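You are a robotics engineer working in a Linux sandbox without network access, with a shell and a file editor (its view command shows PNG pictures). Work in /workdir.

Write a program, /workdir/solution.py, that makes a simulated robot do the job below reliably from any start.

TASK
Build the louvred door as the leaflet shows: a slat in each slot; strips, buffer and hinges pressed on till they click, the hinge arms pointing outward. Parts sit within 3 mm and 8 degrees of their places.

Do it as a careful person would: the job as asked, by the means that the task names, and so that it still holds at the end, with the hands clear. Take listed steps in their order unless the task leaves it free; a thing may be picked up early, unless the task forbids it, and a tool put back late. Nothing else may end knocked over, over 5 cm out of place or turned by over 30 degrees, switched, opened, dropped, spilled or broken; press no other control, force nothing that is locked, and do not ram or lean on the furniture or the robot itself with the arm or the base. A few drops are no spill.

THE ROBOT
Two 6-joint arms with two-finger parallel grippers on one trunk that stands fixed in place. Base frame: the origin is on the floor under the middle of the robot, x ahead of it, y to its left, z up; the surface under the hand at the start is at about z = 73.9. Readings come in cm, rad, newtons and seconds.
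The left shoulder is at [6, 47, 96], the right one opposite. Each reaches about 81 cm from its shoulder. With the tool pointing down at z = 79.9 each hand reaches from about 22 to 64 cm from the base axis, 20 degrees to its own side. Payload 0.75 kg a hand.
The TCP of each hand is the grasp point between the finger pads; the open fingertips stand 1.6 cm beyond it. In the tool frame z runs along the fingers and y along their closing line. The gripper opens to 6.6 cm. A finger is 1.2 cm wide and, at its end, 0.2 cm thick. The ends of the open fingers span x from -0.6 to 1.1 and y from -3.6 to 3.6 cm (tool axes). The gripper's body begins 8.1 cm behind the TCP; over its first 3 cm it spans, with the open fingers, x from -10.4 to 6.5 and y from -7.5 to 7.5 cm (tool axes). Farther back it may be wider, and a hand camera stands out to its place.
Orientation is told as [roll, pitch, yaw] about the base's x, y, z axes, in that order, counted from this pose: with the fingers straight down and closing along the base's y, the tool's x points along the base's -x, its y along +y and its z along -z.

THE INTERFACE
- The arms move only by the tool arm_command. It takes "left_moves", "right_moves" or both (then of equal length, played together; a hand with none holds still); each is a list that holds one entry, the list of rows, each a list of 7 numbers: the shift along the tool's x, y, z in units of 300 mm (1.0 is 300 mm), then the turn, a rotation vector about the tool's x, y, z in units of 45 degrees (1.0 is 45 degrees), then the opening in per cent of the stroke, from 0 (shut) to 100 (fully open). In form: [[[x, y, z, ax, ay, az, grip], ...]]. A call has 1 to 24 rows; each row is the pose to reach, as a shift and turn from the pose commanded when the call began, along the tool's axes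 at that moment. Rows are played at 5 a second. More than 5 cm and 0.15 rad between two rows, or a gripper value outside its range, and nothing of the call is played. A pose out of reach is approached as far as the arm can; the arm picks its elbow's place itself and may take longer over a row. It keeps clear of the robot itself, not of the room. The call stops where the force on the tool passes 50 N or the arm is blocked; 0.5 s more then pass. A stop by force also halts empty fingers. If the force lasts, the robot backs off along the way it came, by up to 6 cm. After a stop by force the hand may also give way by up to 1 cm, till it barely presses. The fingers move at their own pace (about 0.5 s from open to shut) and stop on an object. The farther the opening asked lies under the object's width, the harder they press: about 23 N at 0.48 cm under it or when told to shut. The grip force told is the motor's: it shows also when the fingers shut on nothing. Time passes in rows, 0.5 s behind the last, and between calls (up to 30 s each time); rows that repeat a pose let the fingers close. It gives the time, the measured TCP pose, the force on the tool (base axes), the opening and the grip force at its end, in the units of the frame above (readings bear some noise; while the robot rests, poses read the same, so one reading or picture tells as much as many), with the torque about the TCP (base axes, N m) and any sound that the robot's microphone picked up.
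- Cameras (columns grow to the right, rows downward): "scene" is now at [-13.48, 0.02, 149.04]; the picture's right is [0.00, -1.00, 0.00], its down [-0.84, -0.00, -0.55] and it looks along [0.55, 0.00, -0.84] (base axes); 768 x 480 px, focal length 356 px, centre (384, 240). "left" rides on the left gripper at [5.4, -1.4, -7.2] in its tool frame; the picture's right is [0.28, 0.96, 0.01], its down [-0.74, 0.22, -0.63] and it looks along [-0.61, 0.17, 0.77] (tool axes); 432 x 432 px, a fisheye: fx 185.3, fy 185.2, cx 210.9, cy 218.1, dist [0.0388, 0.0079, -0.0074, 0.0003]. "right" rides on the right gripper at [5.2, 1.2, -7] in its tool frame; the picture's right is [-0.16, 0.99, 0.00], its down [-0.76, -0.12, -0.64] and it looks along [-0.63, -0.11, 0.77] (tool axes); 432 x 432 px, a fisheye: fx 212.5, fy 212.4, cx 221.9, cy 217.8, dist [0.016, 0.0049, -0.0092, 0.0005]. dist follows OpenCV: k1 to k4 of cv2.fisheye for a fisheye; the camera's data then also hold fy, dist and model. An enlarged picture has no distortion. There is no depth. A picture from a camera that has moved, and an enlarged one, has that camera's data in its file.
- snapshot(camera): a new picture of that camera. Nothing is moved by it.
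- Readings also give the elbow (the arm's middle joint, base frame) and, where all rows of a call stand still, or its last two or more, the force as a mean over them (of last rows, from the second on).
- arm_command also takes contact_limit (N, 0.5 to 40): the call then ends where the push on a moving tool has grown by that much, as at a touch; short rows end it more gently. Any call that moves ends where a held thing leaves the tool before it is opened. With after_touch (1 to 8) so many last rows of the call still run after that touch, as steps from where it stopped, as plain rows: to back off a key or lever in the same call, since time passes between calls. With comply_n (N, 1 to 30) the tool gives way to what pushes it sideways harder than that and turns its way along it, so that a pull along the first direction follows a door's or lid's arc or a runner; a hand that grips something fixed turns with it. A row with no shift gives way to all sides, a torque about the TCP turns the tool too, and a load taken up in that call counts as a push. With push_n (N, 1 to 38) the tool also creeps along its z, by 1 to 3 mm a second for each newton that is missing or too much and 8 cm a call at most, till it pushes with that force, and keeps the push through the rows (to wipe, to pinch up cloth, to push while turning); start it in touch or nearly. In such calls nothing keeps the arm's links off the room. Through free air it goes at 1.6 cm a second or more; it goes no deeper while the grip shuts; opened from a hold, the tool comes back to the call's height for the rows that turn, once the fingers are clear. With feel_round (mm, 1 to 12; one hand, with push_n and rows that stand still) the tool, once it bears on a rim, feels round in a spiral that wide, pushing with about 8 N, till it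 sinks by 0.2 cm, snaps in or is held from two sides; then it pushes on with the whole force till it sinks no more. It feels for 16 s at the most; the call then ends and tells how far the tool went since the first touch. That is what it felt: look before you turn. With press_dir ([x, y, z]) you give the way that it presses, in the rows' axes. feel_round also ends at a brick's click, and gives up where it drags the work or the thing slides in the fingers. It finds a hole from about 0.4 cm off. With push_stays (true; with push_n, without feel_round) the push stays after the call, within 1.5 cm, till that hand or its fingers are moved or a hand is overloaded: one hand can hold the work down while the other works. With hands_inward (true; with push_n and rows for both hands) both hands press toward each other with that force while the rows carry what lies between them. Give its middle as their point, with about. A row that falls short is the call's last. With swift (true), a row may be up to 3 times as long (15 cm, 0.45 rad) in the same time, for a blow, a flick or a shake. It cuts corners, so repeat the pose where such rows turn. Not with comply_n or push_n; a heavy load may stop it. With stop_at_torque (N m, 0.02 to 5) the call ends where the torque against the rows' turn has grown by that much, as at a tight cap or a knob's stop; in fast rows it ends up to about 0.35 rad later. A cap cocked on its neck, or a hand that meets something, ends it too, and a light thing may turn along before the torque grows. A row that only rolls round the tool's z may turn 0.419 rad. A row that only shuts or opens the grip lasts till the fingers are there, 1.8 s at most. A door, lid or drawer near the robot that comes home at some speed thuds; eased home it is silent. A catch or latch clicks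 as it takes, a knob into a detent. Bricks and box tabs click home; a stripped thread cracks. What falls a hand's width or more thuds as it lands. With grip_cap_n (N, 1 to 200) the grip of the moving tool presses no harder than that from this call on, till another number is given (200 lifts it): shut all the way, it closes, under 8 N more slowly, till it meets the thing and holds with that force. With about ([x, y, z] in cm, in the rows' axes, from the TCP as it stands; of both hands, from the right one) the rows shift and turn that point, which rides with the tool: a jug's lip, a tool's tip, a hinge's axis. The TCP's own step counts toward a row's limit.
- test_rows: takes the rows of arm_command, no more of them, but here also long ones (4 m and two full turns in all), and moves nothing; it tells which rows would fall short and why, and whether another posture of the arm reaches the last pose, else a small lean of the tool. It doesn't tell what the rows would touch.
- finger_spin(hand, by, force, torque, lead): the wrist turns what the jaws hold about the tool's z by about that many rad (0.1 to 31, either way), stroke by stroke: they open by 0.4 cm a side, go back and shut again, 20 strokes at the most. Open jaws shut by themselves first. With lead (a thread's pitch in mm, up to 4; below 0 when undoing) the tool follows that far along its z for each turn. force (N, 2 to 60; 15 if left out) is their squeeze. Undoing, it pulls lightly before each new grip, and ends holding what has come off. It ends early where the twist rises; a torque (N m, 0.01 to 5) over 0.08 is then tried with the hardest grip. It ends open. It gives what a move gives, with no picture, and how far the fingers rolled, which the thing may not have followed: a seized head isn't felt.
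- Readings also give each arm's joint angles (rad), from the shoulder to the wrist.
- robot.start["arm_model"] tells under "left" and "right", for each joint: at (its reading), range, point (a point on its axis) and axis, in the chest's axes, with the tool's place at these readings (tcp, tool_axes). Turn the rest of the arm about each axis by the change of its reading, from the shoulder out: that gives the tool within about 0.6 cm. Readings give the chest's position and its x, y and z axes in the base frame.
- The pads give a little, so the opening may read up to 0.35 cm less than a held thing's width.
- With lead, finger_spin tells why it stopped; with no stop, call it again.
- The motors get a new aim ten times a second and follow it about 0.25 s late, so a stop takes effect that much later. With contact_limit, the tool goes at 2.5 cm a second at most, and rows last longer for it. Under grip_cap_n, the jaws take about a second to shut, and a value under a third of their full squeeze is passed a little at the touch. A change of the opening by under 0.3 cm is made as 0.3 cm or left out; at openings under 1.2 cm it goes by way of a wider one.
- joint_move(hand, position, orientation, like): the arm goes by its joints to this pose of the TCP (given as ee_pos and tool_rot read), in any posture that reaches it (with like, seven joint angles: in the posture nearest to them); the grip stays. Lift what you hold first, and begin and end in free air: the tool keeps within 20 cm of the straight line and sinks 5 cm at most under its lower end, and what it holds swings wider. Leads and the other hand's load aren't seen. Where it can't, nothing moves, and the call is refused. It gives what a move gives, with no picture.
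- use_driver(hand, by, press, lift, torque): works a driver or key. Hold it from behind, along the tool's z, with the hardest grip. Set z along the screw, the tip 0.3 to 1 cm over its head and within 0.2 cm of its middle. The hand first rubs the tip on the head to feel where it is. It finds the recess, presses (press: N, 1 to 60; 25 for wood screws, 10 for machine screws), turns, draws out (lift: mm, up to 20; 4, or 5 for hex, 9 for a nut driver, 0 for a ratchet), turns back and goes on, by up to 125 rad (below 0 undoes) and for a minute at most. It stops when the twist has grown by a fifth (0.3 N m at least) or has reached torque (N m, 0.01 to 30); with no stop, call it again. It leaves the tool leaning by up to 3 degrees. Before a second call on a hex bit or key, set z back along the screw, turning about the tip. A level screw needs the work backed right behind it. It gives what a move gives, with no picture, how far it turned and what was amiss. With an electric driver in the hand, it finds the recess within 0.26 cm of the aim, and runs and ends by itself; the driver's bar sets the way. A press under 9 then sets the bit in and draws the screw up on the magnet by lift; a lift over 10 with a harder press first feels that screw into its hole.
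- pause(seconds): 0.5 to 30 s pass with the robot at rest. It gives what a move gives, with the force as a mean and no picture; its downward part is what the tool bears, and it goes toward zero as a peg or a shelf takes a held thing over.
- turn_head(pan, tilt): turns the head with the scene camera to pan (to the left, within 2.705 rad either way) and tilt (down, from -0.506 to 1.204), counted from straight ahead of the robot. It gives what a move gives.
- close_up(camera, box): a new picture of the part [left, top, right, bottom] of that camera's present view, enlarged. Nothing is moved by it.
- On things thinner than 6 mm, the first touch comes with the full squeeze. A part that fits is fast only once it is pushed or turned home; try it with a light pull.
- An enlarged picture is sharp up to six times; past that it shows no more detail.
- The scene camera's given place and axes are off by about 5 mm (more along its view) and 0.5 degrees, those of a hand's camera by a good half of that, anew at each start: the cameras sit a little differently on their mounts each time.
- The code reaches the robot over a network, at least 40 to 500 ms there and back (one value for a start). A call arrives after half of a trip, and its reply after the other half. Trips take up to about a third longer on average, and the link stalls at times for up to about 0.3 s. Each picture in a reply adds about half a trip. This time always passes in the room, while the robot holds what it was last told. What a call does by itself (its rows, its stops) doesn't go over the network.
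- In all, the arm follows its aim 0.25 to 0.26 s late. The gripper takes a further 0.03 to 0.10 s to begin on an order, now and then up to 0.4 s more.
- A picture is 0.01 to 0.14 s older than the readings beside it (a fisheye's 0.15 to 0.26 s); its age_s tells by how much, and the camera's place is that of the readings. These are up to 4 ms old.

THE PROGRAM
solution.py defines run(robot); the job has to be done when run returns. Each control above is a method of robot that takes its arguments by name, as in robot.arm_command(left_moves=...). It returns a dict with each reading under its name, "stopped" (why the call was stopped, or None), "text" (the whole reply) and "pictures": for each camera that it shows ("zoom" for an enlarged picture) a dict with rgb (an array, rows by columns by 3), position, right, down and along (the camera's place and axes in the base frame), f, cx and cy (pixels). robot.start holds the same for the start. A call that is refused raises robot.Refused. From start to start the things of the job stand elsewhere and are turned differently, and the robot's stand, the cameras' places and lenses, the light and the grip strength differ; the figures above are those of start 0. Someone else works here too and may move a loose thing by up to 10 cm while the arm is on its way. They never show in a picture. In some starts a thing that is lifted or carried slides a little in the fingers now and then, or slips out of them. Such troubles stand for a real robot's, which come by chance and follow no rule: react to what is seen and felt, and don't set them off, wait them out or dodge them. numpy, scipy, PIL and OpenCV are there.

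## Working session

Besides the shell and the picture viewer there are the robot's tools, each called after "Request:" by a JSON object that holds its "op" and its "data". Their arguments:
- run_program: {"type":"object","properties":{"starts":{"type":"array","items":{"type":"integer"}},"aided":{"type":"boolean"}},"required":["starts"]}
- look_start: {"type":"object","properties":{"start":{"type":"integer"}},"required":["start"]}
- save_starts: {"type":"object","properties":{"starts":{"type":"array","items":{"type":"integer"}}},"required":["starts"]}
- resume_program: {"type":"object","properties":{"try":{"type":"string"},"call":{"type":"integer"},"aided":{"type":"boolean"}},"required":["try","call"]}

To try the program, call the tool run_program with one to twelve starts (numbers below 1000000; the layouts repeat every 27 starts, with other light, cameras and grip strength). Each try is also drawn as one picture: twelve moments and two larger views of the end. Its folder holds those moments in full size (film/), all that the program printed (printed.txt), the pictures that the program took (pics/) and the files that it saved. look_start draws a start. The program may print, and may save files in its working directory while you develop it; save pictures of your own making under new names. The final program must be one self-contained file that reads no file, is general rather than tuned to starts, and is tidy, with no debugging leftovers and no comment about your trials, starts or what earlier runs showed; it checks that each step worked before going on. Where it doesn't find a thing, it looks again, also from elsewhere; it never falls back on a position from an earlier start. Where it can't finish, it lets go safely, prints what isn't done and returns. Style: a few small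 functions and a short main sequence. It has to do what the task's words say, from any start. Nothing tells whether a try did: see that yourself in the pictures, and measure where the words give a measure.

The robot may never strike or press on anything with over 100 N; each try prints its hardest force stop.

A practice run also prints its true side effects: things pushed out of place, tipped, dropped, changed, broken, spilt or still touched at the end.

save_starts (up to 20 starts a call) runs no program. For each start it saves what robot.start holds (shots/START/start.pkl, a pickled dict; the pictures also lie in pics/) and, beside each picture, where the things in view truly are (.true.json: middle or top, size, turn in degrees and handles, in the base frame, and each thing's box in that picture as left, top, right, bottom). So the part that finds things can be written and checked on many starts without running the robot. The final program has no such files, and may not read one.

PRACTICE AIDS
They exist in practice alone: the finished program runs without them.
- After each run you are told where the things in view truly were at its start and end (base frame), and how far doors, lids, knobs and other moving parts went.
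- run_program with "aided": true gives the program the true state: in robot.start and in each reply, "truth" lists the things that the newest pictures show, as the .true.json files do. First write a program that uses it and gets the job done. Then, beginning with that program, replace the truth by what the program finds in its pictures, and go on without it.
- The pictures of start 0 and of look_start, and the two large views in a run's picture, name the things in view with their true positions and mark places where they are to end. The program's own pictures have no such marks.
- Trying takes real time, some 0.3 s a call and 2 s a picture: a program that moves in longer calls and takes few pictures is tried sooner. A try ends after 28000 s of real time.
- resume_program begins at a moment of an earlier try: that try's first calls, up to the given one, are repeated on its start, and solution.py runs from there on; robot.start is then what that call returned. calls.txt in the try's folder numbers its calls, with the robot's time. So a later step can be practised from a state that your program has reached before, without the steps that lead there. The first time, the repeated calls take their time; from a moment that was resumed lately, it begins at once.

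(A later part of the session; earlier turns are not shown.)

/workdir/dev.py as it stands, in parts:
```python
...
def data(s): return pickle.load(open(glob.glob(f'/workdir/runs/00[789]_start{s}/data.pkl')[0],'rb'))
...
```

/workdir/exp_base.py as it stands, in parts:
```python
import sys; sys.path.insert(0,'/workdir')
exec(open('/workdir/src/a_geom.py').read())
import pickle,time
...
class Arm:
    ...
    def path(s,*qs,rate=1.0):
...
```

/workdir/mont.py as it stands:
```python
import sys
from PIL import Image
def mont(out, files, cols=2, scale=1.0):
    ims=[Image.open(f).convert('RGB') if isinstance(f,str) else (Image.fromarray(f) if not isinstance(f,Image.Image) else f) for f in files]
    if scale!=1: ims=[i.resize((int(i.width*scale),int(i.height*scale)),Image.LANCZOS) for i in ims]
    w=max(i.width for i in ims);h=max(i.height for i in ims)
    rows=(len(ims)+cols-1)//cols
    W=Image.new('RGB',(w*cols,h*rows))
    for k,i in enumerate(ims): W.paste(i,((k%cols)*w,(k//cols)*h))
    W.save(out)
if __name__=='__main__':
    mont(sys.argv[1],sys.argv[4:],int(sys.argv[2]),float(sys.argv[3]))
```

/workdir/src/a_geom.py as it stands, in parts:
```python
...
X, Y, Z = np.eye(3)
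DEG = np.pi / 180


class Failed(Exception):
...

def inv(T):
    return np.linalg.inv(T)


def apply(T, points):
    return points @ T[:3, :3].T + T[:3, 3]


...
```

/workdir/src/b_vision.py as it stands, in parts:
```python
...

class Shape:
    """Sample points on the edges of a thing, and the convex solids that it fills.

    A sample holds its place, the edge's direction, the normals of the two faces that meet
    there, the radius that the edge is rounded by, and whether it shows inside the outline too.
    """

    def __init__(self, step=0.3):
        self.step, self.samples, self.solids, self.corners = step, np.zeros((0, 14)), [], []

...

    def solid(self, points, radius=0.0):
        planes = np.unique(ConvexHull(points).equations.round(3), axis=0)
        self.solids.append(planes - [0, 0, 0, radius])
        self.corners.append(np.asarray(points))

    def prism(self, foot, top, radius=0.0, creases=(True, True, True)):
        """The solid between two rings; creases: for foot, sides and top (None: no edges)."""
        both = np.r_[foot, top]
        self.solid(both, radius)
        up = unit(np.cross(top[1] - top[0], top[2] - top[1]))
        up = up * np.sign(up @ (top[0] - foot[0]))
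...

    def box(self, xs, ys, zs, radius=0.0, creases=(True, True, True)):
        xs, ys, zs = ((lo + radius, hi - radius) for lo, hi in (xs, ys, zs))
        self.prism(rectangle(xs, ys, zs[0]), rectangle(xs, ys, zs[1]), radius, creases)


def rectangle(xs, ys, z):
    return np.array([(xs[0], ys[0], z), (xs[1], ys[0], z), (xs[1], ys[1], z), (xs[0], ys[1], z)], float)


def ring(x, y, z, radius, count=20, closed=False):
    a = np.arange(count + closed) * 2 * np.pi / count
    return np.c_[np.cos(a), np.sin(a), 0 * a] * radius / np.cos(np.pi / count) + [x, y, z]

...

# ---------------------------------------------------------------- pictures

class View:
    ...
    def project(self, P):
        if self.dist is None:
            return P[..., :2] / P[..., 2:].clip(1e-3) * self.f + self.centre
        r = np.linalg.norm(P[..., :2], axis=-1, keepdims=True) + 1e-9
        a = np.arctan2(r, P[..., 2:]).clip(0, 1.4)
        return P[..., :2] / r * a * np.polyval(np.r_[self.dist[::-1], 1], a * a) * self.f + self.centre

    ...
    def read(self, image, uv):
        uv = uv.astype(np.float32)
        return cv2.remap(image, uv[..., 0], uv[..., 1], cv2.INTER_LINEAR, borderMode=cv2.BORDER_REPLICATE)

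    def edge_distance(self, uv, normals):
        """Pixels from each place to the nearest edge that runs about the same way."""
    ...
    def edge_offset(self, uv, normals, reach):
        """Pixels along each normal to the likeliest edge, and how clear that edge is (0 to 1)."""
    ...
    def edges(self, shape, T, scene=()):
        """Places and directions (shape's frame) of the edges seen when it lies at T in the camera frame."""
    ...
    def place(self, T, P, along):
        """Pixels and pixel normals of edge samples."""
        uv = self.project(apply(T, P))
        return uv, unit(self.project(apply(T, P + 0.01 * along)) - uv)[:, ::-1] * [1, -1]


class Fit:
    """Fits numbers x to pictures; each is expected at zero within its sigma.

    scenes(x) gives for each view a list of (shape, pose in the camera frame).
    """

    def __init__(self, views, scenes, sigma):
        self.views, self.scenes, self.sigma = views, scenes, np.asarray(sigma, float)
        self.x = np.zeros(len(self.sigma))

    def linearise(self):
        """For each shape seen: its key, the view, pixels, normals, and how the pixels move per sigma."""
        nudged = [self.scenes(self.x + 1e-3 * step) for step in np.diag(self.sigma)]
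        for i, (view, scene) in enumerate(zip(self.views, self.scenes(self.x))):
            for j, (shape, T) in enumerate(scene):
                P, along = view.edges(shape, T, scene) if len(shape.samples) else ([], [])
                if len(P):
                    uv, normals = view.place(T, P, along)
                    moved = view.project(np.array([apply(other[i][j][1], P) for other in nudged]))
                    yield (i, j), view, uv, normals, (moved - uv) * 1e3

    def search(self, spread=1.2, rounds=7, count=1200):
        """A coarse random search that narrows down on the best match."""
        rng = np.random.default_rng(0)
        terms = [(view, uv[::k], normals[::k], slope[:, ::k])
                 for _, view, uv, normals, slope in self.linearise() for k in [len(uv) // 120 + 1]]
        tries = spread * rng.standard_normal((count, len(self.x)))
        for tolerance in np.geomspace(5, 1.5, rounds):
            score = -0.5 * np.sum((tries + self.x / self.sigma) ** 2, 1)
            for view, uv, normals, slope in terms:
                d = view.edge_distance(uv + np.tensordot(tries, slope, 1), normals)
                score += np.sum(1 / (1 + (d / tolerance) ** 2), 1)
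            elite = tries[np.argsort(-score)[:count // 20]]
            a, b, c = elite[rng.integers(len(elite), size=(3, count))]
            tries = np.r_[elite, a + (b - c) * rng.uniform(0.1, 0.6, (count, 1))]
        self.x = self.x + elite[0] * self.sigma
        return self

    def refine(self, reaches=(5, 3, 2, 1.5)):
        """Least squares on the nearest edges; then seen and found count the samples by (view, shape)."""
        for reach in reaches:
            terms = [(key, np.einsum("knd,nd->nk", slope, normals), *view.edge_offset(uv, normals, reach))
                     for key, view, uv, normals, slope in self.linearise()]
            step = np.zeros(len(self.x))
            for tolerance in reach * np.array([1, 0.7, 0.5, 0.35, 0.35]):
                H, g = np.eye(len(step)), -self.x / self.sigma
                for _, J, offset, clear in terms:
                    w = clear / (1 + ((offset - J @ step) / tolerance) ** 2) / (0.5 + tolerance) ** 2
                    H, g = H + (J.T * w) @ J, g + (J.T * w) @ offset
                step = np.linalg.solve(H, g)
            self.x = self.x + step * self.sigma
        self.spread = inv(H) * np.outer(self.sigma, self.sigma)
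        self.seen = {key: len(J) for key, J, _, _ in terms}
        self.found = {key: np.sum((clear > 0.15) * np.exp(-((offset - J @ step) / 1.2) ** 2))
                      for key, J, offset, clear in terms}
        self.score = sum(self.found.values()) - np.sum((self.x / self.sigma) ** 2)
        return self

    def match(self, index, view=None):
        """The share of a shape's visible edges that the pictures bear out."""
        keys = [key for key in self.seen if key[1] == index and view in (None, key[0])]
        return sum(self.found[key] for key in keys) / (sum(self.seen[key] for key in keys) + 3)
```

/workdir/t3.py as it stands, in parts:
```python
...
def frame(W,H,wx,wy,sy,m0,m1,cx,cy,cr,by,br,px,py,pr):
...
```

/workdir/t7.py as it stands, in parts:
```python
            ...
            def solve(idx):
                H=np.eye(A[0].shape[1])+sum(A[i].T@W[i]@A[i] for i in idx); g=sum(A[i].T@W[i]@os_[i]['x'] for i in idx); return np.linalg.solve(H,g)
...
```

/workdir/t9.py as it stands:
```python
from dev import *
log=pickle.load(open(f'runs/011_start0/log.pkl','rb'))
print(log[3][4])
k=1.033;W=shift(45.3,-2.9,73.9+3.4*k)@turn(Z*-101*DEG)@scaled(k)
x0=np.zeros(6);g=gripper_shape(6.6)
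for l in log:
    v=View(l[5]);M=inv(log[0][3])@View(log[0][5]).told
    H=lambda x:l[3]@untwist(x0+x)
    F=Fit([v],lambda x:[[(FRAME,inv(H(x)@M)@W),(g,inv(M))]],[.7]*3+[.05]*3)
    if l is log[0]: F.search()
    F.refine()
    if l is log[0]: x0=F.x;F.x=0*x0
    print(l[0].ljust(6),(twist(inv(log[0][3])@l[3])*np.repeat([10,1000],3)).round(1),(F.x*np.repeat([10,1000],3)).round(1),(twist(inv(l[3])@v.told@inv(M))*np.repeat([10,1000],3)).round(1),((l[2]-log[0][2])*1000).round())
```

```bash
cd /workdir && python3 t9.py
```

```text
clock: 9.8
left_ee_pos: [36.01, 3.19, 86.27]
left_tool_rot: [0.007, 0.005, 0.004]
left_contact_force: [-8.7, 13.2, 1.7]
left_mean force: [-8.75, 12.79, 1.46]
left_moment: [0.18, 0.24, -0.01]
left_width: 6.6
left_finger_force: 0.1
left_joint angles: [0.97, 0.73, 0.0, 1.117, 0.002, 1.304, 0.972]
left_elbow: [19.8, 26.9, 114.41]
right_ee_pos: [24.13, -54.15, 109.77]
right_tool_rot: [0.016, -0.002, -0.002]
right_contact_force: [5.6, -2.1, 4.6]
right_mean force: [7.12, -1.89, 4.36]
right_moment: [-0.13, -0.19, -0.02]
right_width: 6.6
right_finger_force: 0.0
right_joint angles: [-0.391, -0.529, 0.0, 1.939, 0.016, 1.738, -0.387]
right_elbow: [-3.31, -43.22, 124.92]
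left joints allow a turn about the tool's z of: [4.014, -2.094]
chest position: [0.0, 0.03, 96.01]
chest axes: [[1.0, 0.0, 0.0], [0.0, 1.0, 0.0], [0.0, 0.0, 1.0]]
head pan, tilt: [0.003, 0.991]
go     [-0.  0.  0. -0. -0. -0.] [-0.  0.  0.  0.  0. -0.] [-0.  0.  0.  0. -0.  0.] [0. 0. 0. 0. 0. 0.]
tiny   [-0.4 -0.4  0.2  0.  -2.  -2. ] [ 0.4  0.4 -0.1 -0.1  1.9  2. ] [ 0.4  0.4 -0.2  0.   1.9  2. ] [-1.  2. -4.  0.  0. -2.]
tiny   [-0.4 -0.4  0.2  0.  -2.  -2. ] [ 0.4  0.4 -0.2  0.   1.9  2. ] [ 0.4  0.4 -0.2  0.   1.9  2. ] [-1.  2. -4.  0.  0. -2.]
tiny   [-0.4 -0.4  0.2  0.  -2.  -2. ] [ 0.4  0.4 -0.1  0.   2.   2. ] [ 0.4  0.4 -0.2  0.   1.9  2. ] [-1.  2. -4.  0.  0. -2.]
tiny   [-0.4 -0.4  0.2  0.  -2.  -2. ] [ 0.4  0.4 -0.1  0.1  1.8  1.9] [ 0.4  0.4 -0.2  0.   1.9  2. ] [-1.  2. -4.  0.  0. -2.]
tiny   [-0.4 -0.4  0.2  0.  -2.  -2. ] [ 0.4  0.4 -0.1  0.   2.   2. ] [ 0.4  0.4 -0.2  0.1  1.9  2.1] [-1.  2. -4.  0.  0. -2.]
tiny   [-0.4 -0.4  0.2  0.  -2.  -2. ] [ 0.4  0.4 -0.1  0.   1.9  2. ] [ 0.4  0.4 -0.2  0.1  1.9  2.1] [-1.  2. -4.  0.  0. -2.]
tiny   [-0.4 -0.4  0.2  0.  -2.  -2. ] [ 0.4  0.3 -0.1 -0.1  1.8  1.9] [ 0.4  0.4 -0.2  0.1  1.9  2.1] [-1.  2. -4.  0.  0. -2.]
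tiny   [-0.4 -0.4  0.2  0.  -2.  -2. ] [ 0.4  0.4 -0.1 -0.   1.9  1.9] [ 0.4  0.4 -0.2  0.1  1.9  2.1] [-1.  2. -4.  0.  0. -2.]
small  [-0.4 -0.4  0.2  0.  -2.  -2. ] [ 0.4  0.4 -0.2 -0.   1.8  1.9] [ 0.4  0.4 -0.2  0.1  1.9  2.1] [-1.  2. -4.  0.  0. -2.]
small  [-0.8 -0.5  0.6  0.  -2.  -2. ] [ 0.7  0.3  0.  -0.   1.9  1.9] [ 0.7  0.5 -0.2  0.2  1.9  2.1] [-1.  2. -4.  0. -2. -2.]
small  [-0.7 -0.7  1.4  0.  -2.  -2. ] [ 0.5  0.4 -0.1 -0.2  1.9  1.9] [ 0.5  0.4 -0.1 -0.1  2.2  2.2] [-1.  3. -4.  0. -2. -2.]
small  [-1.1 -1.2  1.5  3.  -4.  -1. ] [ 0.3  0.4 -0.1  0.5  2.2  0.5] [ 0.5  0.5 -0.4  0.1  1.9  0.4] [-1.  3. -4.  0. -5. -2.]
small  [-1.1 -1.3  1.5  3.  -5.  -1. ] [ 0.5  0.5 -0.2  0.5  2.7  0.1] [ 0.5  0.6 -0.4  0.1  2.9  0.4] [-1.  3. -4.  0. -7. -2.]
small  [-1.4 -1.6  1.5  5.  -5.  -1. ] [ 0.5  0.4 -0.2  0.1  1.5 -0. ] [ 0.5  0.6 -0.3 -0.   1.7  0.4] [-1.  3. -4.  0. -9. -2.]
small  [-1.4 -1.6  1.5  5.  -5.  -1. ] [ 0.5  0.4 -0.2 -0.   1.5 -0. ] [ 0.5  0.6 -0.3 -0.   1.7  0.4] [-1.  3. -4.  0. -9. -2.]
small  [-1.4 -1.6  1.5  5.  -5.  -1. ] [ 0.5  0.4 -0.2 -0.1  1.5  0.1] [ 0.5  0.6 -0.3 -0.   1.7  0.5] [-1.  3. -4.  0. -9. -2.]
small  [-1.4 -1.6  1.5  5.  -5.  -1. ] [ 0.4  0.4 -0.1 -0.1  1.9  0.3] [ 0.5  0.6 -0.3 -0.   1.7  0.5] [-1.  3. -4.  0. -9. -2.]
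small  [-1.4 -1.6  1.5  5.  -5.  -1. ] [ 0.5  0.4 -0.2 -0.1  1.7  0.2] [ 0.5  0.6 -0.3 -0.   1.7  0.5] [-1.  3. -4.  0. -9. -2.]
small  [-1.3 -1.6  3.   3.  -5.  -1. ] [ 0.4  0.3 -0.2  0.4  2.8  0.2] [ 0.3  0.7 -0.5  0.6  2.5  0.3] [-1.  7. -4.  0. -9. -2.]
small  [-1.5 -1.8  3.1  5.  -5.  -1. ] [ 0.5  0.4 -0.2 -0.3  1.7 -0. ] [ 0.4  0.7 -0.4 -0.2  1.7  0.3] [ -1.   7.  -4.   0. -11.  -2.]
small  [-1.5 -1.8  3.1  5.  -5.  -1. ] [ 0.5  0.4 -0.2 -0.3  1.7 -0. ] [ 0.4  0.7 -0.4 -0.2  1.7  0.3] [ -1.   7.  -4.   0. -11.  -2.]
small  [-1.5 -1.8  3.1  5.  -5.  -1. ] [ 0.5  0.4 -0.2 -0.3  1.7 -0.1] [ 0.4  0.7 -0.4 -0.2  1.7  0.3] [ -1.   7.  -4.   0. -11.  -2.]
mid    [-1.7 -2.2  4.8  7.  -7.  -1. ] [ 0.4  0.3 -0.1 -1.   2.7 -0.1] [-0.3 -0.2 -0.2  2.2  0.7  0.2] [ -1.  10.  -4.   0. -16.  -2.]
mid    [ -2.6  -3.5   5.6  12.  -11.   -2. ] [ 0.5  0.5 -0.2 -0.3  2.8  0.9] [ 0.2  0.6 -0.3 -0.6  3.2  1.4] [ -1.  10.  -2.   0. -25.  -2.]
mid    [-2.9 -3.8  7.3 11.  -9.  -2. ] [ 0.7  0.6 -0.1 -0.1  1.4  0.9] [ 0.8  0.5 -0.2 -0.4  1.7  1.4] [ -1.  14.  -2.   0. -26.  -2.]
mid    [-2.7 -4.   9.2 11.  -9.  -2. ] [ 0.3  0.8 -0.1 -0.3  1.9  0.8] [ 0.4  0.7 -0.1 -0.4  1.8  1.4] [ -1.  17.   0.   0. -32.  -2.]
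mid    [ -2.8  -3.6  10.9  12.  -11.   -2. ] [ 0.6  0.5 -0.1 -0.9  3.2  0.6] [ 0.2  0.8 -0.2 -0.8  3.3  1.3] [ -1.  17.   5.   2. -37.  -2.]
mid    [ -3.2  -3.9  12.7  12.  -11.   -2. ] [ 0.8  0.6 -0.2 -0.5  3.1  0.6] [ 0.6  0.6 -0.1 -0.4  3.3  1.5] [ -1.  21.   5.   2. -40.  -2.]
mid    [ -3.2  -4.3  15.6  12.  -11.   -2. ] [ 0.6  0.7 -0.2 -0.4  3.   0.4] [ 0.4  0.5 -0.4 -0.7  3.2  1.5] [ -1.  26.   5.   2. -47.  -2.]
mid    [ -3.2  -4.1  17.3  12.  -11.   -2. ] [ 0.6  0.5 -0.2 -0.1  2.7  0.3] [ 0.5  0.4 -0.4 -0.4  3.2  1.5] [ -1.  28.   8.   2. -53.  -2.]
mid    [ -3.   -3.9  19.   12.  -11.   -2. ] [ 0.5  0.4 -0.  -0.3  3.   0.2] [ 0.5  0.4 -0.1 -0.6  3.4  1.3] [ -1.  29.  10.   2. -56.  -2.]
mid    [ -3.   -4.1  20.8  12.  -11.   -2. ] [ 0.5  0.7 -0.1 -0.8  3.1  0.2] [ 0.3  0.6 -0.1 -1.   3.3  1.3] [ -1.  31.  13.   2. -60.  -2.]
mid    [-2.9 -4.  23.1 11.  -9.  -2. ] [ 0.3  0.6 -0.2 -0.2  1.5  0.2] [ 0.5  0.5 -0.1 -0.2  1.8  1.5] [ -1.  35.  15.   2. -63.  -2.]
mid    [ -3.4  -4.2  24.8  12.  -11.   -2. ] [ 0.5  0.4 -0.3 -0.7  3.1  0.1] [ 0.5  0.2 -0.4 -0.5  3.2  1. ] [ -1.  36.  15.   2. -68.  -2.]
mid    [ -3.2  -4.1  26.8  12.  -11.   -2. ] [ 0.5  0.4  0.  -0.3  2.6 -0.4] [ 0.4  0.4 -0.2 -0.1  2.8  1.1] [ -1.  38.  19.   2. -75.  -2.]
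mid    [ -3.1  -4.2  28.4  12.  -11.   -2. ] [ 0.4  0.6 -0.   0.1  2.5 -0.3] [ 0.2  0.7 -0.2  0.1  2.5  1.2] [ -1.  40.  22.   2. -79.  -2.]
rep    [ -3.5  -4.4  31.5  12.  -11.   -2. ] [ 0.6  0.5 -0.4 -0.5  2.3 -0.4] [ 0.8  0.6 -0.4 -0.1  2.8  1.5] [ -1.  45.  22.   2. -84.  -2.]
rep    [ -3.3  -4.4  33.5  11.  -11.   -2. ] [ 0.4  0.6 -0.3 -0.6  3.2 -0.5] [ 0.5  0.6 -0.3 -0.5  3.5  1.3] [ -1.  49.  22.   2. -88.  -2.]
rep    [ -3.2  -4.2  34.9  12.  -11.   -2. ] [ 0.6  0.6  0.  -0.9  2.5 -0.4] [ 0.3  0.6 -0.3 -0.8  3.3  1.2] [ -1.  50.  27.   2. -93.  -2.]
rep    [ -3.2  -4.5  36.6  12.  -11.   -2. ] [ 0.5  0.8 -0.  -1.2  2.5 -0.6] [ 0.5  0.7 -0.3 -0.9  3.5  1.1] [ -1.  52.  27.   2. -96.  -2.]
rep    [ -3.6  -4.5  38.9  12.  -11.   -2. ] [ 0.7  0.6  0.2 -1.3  2.2 -0.6] [ 0.8  0.5 -0.2 -0.8  3.1  1.1] [  -1.   57.   27.    2. -101.   -2.]
rep    [ -3.5  -4.7  40.9  12.  -11.   -2. ] [ 0.5  0.6  0.1 -1.1  1.7 -0.7] [ 0.3  0.6 -0.2 -0.9  3.4  1.2] [  -1.   61.   27.    2. -105.   -2.]
rep    [ -3.3  -4.   43.5  11.  -11.   -2. ] [ 0.6  0.3  0.1 -0.6  1.7 -0.8] [ 0.7  0.6 -0.1  0.   3.4  1.1] [  -1.   63.   34.    2. -112.   -2.]
rep    [ -3.2  -4.3  45.2  12.  -11.   -2. ] [ 0.4  0.5  0.1 -1.3  1.5 -0.8] [ 0.2  0.4 -0.1 -0.5  3.3  1.2] [  -1.   66.   34.    2. -117.   -2.]
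```

```bash
cd /workdir
python3 - <<'EOF'
import re
s=open('/workdir/src/b_vision.py').read()
a=s.index('class Fit:')
s=s[:a]+'''class Fit:
    """Fits numbers x to pictures; they are expected at zero, within sigma or with that covariance.

    scenes(x) gives for each view a list of (shape, pose in the camera frame).
    """

    def __init__(self, views, scenes, sigma):
        self.views, self.scenes = views, scenes
        self.root = np.diag(sigma) if np.ndim(sigma) == 1 else np.linalg.cholesky(sigma)
        self.z = np.zeros(len(sigma))

    @property
    def x(self):
        return self.root @ self.z

    def linearise(self):
        """For each shape seen: its key, the view, pixels, normals, and how the pixels move per sigma."""
        nudged = [self.scenes(self.x + 1e-3 * step) for step in self.root.T]
        for i, (view, scene) in enumerate(zip(self.views, self.scenes(self.x))):
            for j, (shape, T) in enumerate(scene):
                P, along = view.edges(shape, T, scene) if len(shape.samples) else ([], [])
                if len(P):
                    uv, normals = view.place(T, P, along)
                    moved = view.project(np.array([apply(other[i][j][1], P) for other in nudged]))
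                    yield (i, j), view, uv, normals, (moved - uv) * 1e3

    def search(self, rounds=7, count=1200):
        """A coarse random search that narrows down on the best match."""
        terms = [(view, uv[::k], normals[::k], slope[:, ::k])
                 for _, view, uv, normals, slope in self.linearise() for k in [len(uv) // 120 + 1]]
        if not terms:
            return self
        slopes = np.concatenate([term[3] for term in terms], 1).reshape(len(self.z), -1)
        ways, gains, _ = np.linalg.svd(slopes, full_matrices=False)
        ways = ways[:, gains > min(8, gains[0] / 2)]
        tries = 1.2 * RANDOM.standard_normal((count, ways.shape[1])) @ ways.T
        for tolerance in np.geomspace(5, 1.5, rounds):
            score = -0.5 * np.sum((tries + self.z) ** 2, 1)
            for view, uv, normals, slope in terms:
                d = view.edge_distance(uv + np.tensordot(tries, slope, 1), normals)
                score += np.sum(1 / (1 + (d / tolerance) ** 2), 1)
            elite = tries[np.argsort(-score)[:count // 20]]
            a, b, c = elite[RANDOM.integers(len(elite), size=(3, count))]
            tries = np.r_[elite, a + (b - c) * RANDOM.uniform(0.1, 0.6, (count, 1))]
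        self.z = self.z + elite[0]
        return self

    def refine(self, reaches=(5, 3, 2, 1.5)):
        """Least squares on the nearest edges; then seen and found count the samples by (view, shape)."""
        for reach in reaches:
            terms = [(key, np.einsum("knd,nd->nk", slope, normals), *view.edge_offset(uv, normals, reach))
                     for key, view, uv, normals, slope in self.linearise()]
            step = np.zeros(len(self.z))
            for tolerance in reach * np.array([1, 0.7, 0.5, 0.35, 0.35]):
                H, g = np.eye(len(step)), -self.z
                for _, J, offset, clear in terms:
                    w = clear / (1 + ((offset - J @ step) / tolerance) ** 2) / (0.5 + tolerance) ** 2
                    H, g = H + (J.T * w) @ J, g + (J.T * w) @ offset
                step = np.linalg.solve(H, g)
            self.z = self.z + step
        self.spread = self.root @ inv(H) @ self.root.T
        self.seen = {key: len(J) for key, J, _, _ in terms}
        self.found = {key: np.sum((clear > 0.15) * np.exp(-((offset - J @ step) / 1.2) ** 2))
                      for key, J, offset, clear in terms}
        self.score = sum(self.found.values()) - self.z @ self.z
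        return self

    def match(self, index, view=None):
        """The share of a shape's visible edges that the pictures bear out."""
        keys = [key for key in self.seen if key[1] == index and view in (None, key[0])]
        return sum(self.found[key] for key in keys) / (sum(self.seen[key] for key in keys) + 3)


'''
s=s.replace('''        self.prism(rectangle(xs, ys, zs[0]), rectangle(xs, ys, zs[1]), radius, creases)
''','''        self.prism(rectangle(xs, ys, zs[0]), rectangle(xs, ys, zs[1]), radius, creases)
        return self

    def scaled(self, k, edges=True):
        s = Shape()
        s.samples = self.samples[:None if edges else 0] * np.r_[k, k, k, np.ones(9), k, 1]
        s.solids = [planes * [1, 1, 1, k] for planes in self.solids]
        s.skin = self.skin * k
        return s
''')
s=s.replace("self.step, self.samples, self.solids, self.corners = step, np.zeros((0, 14)), [], []","self.step, self.samples, self.solids, self.skin = step, np.zeros((0, 14)), [], np.zeros((0, 3))")
s=s.replace('''    def solid(self, points, radius=0.0):
        planes = np.unique(ConvexHull(points).equations.round(3), axis=0)
        self.solids.append(planes - [0, 0, 0, radius])
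        self.corners.append(np.asarray(points))

    def prism(self, foot, top, radius=0.0, creases=(True, True, True)):
        """The solid between two rings; creases: for foot, sides and top (None: no edges)."""
        both = np.r_[foot, top]
        self.solid(both, radius)
''','''    def solid(self, foot, top, radius=0.0):
        """The convex solid between two rings; its skin is a sparse set of points along its edges."""
        self.solids.append(np.unique(ConvexHull(np.r_[foot, top]).equations.round(3), axis=0) - [0, 0, 0, radius])
        middle = (foot + top).mean(0) / 2
        foot, top = (r + radius * np.sign(r - middle) for r in (foot[::len(foot) // 8 + 1], top[::len(top) // 8 + 1]))
        for a, b in zip(np.r_[foot, foot, top], np.r_[np.roll(foot, 1, 0), top, np.roll(top, 1, 0)]):
            count = int(np.linalg.norm(b - a) / (5 * self.step)) + 1
            self.skin = np.r_[self.skin, np.linspace(a, b, count, endpoint=False)]
        self.skin = np.unique(self.skin, axis=0)

    def prism(self, foot, top, radius=0.0, creases=NO_EDGES):
        """A solid with its edges; creases: for foot, sides and top (None: no edges)."""
        both = np.r_[foot, top]
        self.solid(foot, top, radius)
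''')
s=s.replace("def box(self, xs, ys, zs, radius=0.0, creases=(True, True, True)):","def box(self, xs, ys, zs, radius=0.0, creases=NO_EDGES):")
s=s.replace("class Shape:","NO_EDGES = (None, None, None)\n\n\nclass Shape:")
s=s.replace('''# ---------------------------------------------------------------- pictures
''','''def gap(a, b, T):
    """The room between shapes a and b, where b lies at T (or at each of many T) in a's frame."""
    def room(solids, points):
        return np.min([(points @ planes[:, :3].T + planes[:, 3]).max(-1).min(-1) for planes in solids], 0)
    return np.minimum(room(a.solids, apply(T, b.skin)), room(b.solids, apply(inv(T), a.skin)))


# ---------------------------------------------------------------- pictures
''')
open('/workdir/src/b_vision.py','w').write(s)
s=open('/workdir/src/a_geom.py').read()
s=s.replace("DEG = np.pi / 180\n","DEG = np.pi / 180\nRANDOM = np.random.default_rng(0)\n")
s=s.replace("    return points @ T[:3, :3].T + T[:3, 3]\n","    return points @ T[..., :3, :3].mT + (T[:3, 3] if T.ndim == 2 else T[..., None, :3, 3])\n")
s=s.replace("def inv(T):","def scaling(k):\n    return np.diag([k, k, k, 1.0])\n\n\ndef inv(T):")
open('/workdir/src/a_geom.py','w').write(s)
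EOF
python3 - <<'EOF'
import pickle,glob,json,numpy as np
D=pickle.load(open('/workdir/runs/008_start2/data.pkl','rb'));print(sorted(set(h['width'] for h in D['hand'])))
kit={'door frame','louvre slat','cover strip','door hinge','door buffer','slat rack','hinge holder'}
for s in range(20):
    T=json.load(open(glob.glob(f'/workdir/shots/{s}/pics/*scene.true.json')[0]))['things']
    K=[t for t in T if t['name'] in kit-{'slat rack','hinge holder'}]
    o=sorted([(min(np.hypot(*(np.array(t['centre'])-k['centre'])[:2]) for k in K),t['name'],t['centre'],t['size'],t['yaw'],t['foot_top_z'][1]) for t in T if t['name'] not in kit])
    tall=[x for x in o if x[5]>82]
    print(s,[ (round(x[0]),)+x[1:] for x in o[:1]+tall[:1]])
EOF
python3 - <<'EOF'
import sys; sys.path.insert(0,'/workdir')
import pickle,glob
from mont import mont
ims=[pickle.load(open(glob.glob(f'/workdir/runs/00[78]_start{s}/data.pkl')[0],'rb'))['scene']['rgb'][:360] for s in range(12)]
mont('/workdir/v/a.png',ims,3,0.85)
EOF
```

```text
[0.64, 0.74, 2.02, 4.0, 6.56, 6.59]
0 []
1 []
2 []
3 []
4 []
5 []
6 []
7 []
8 []
9 []
10 []
11 []
12 []
13 []
14 []
15 []
16 []
17 []
18 [(34, 'leaflet', [73.7, -9.6, 87.4], [45.4, 20.8, 28.7], -106.0, 101.8), (34, 'leaflet', [73.7, -9.6, 87.4], [45.4, 20.8, 28.7], -106.0, 101.8)]
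19 []
```

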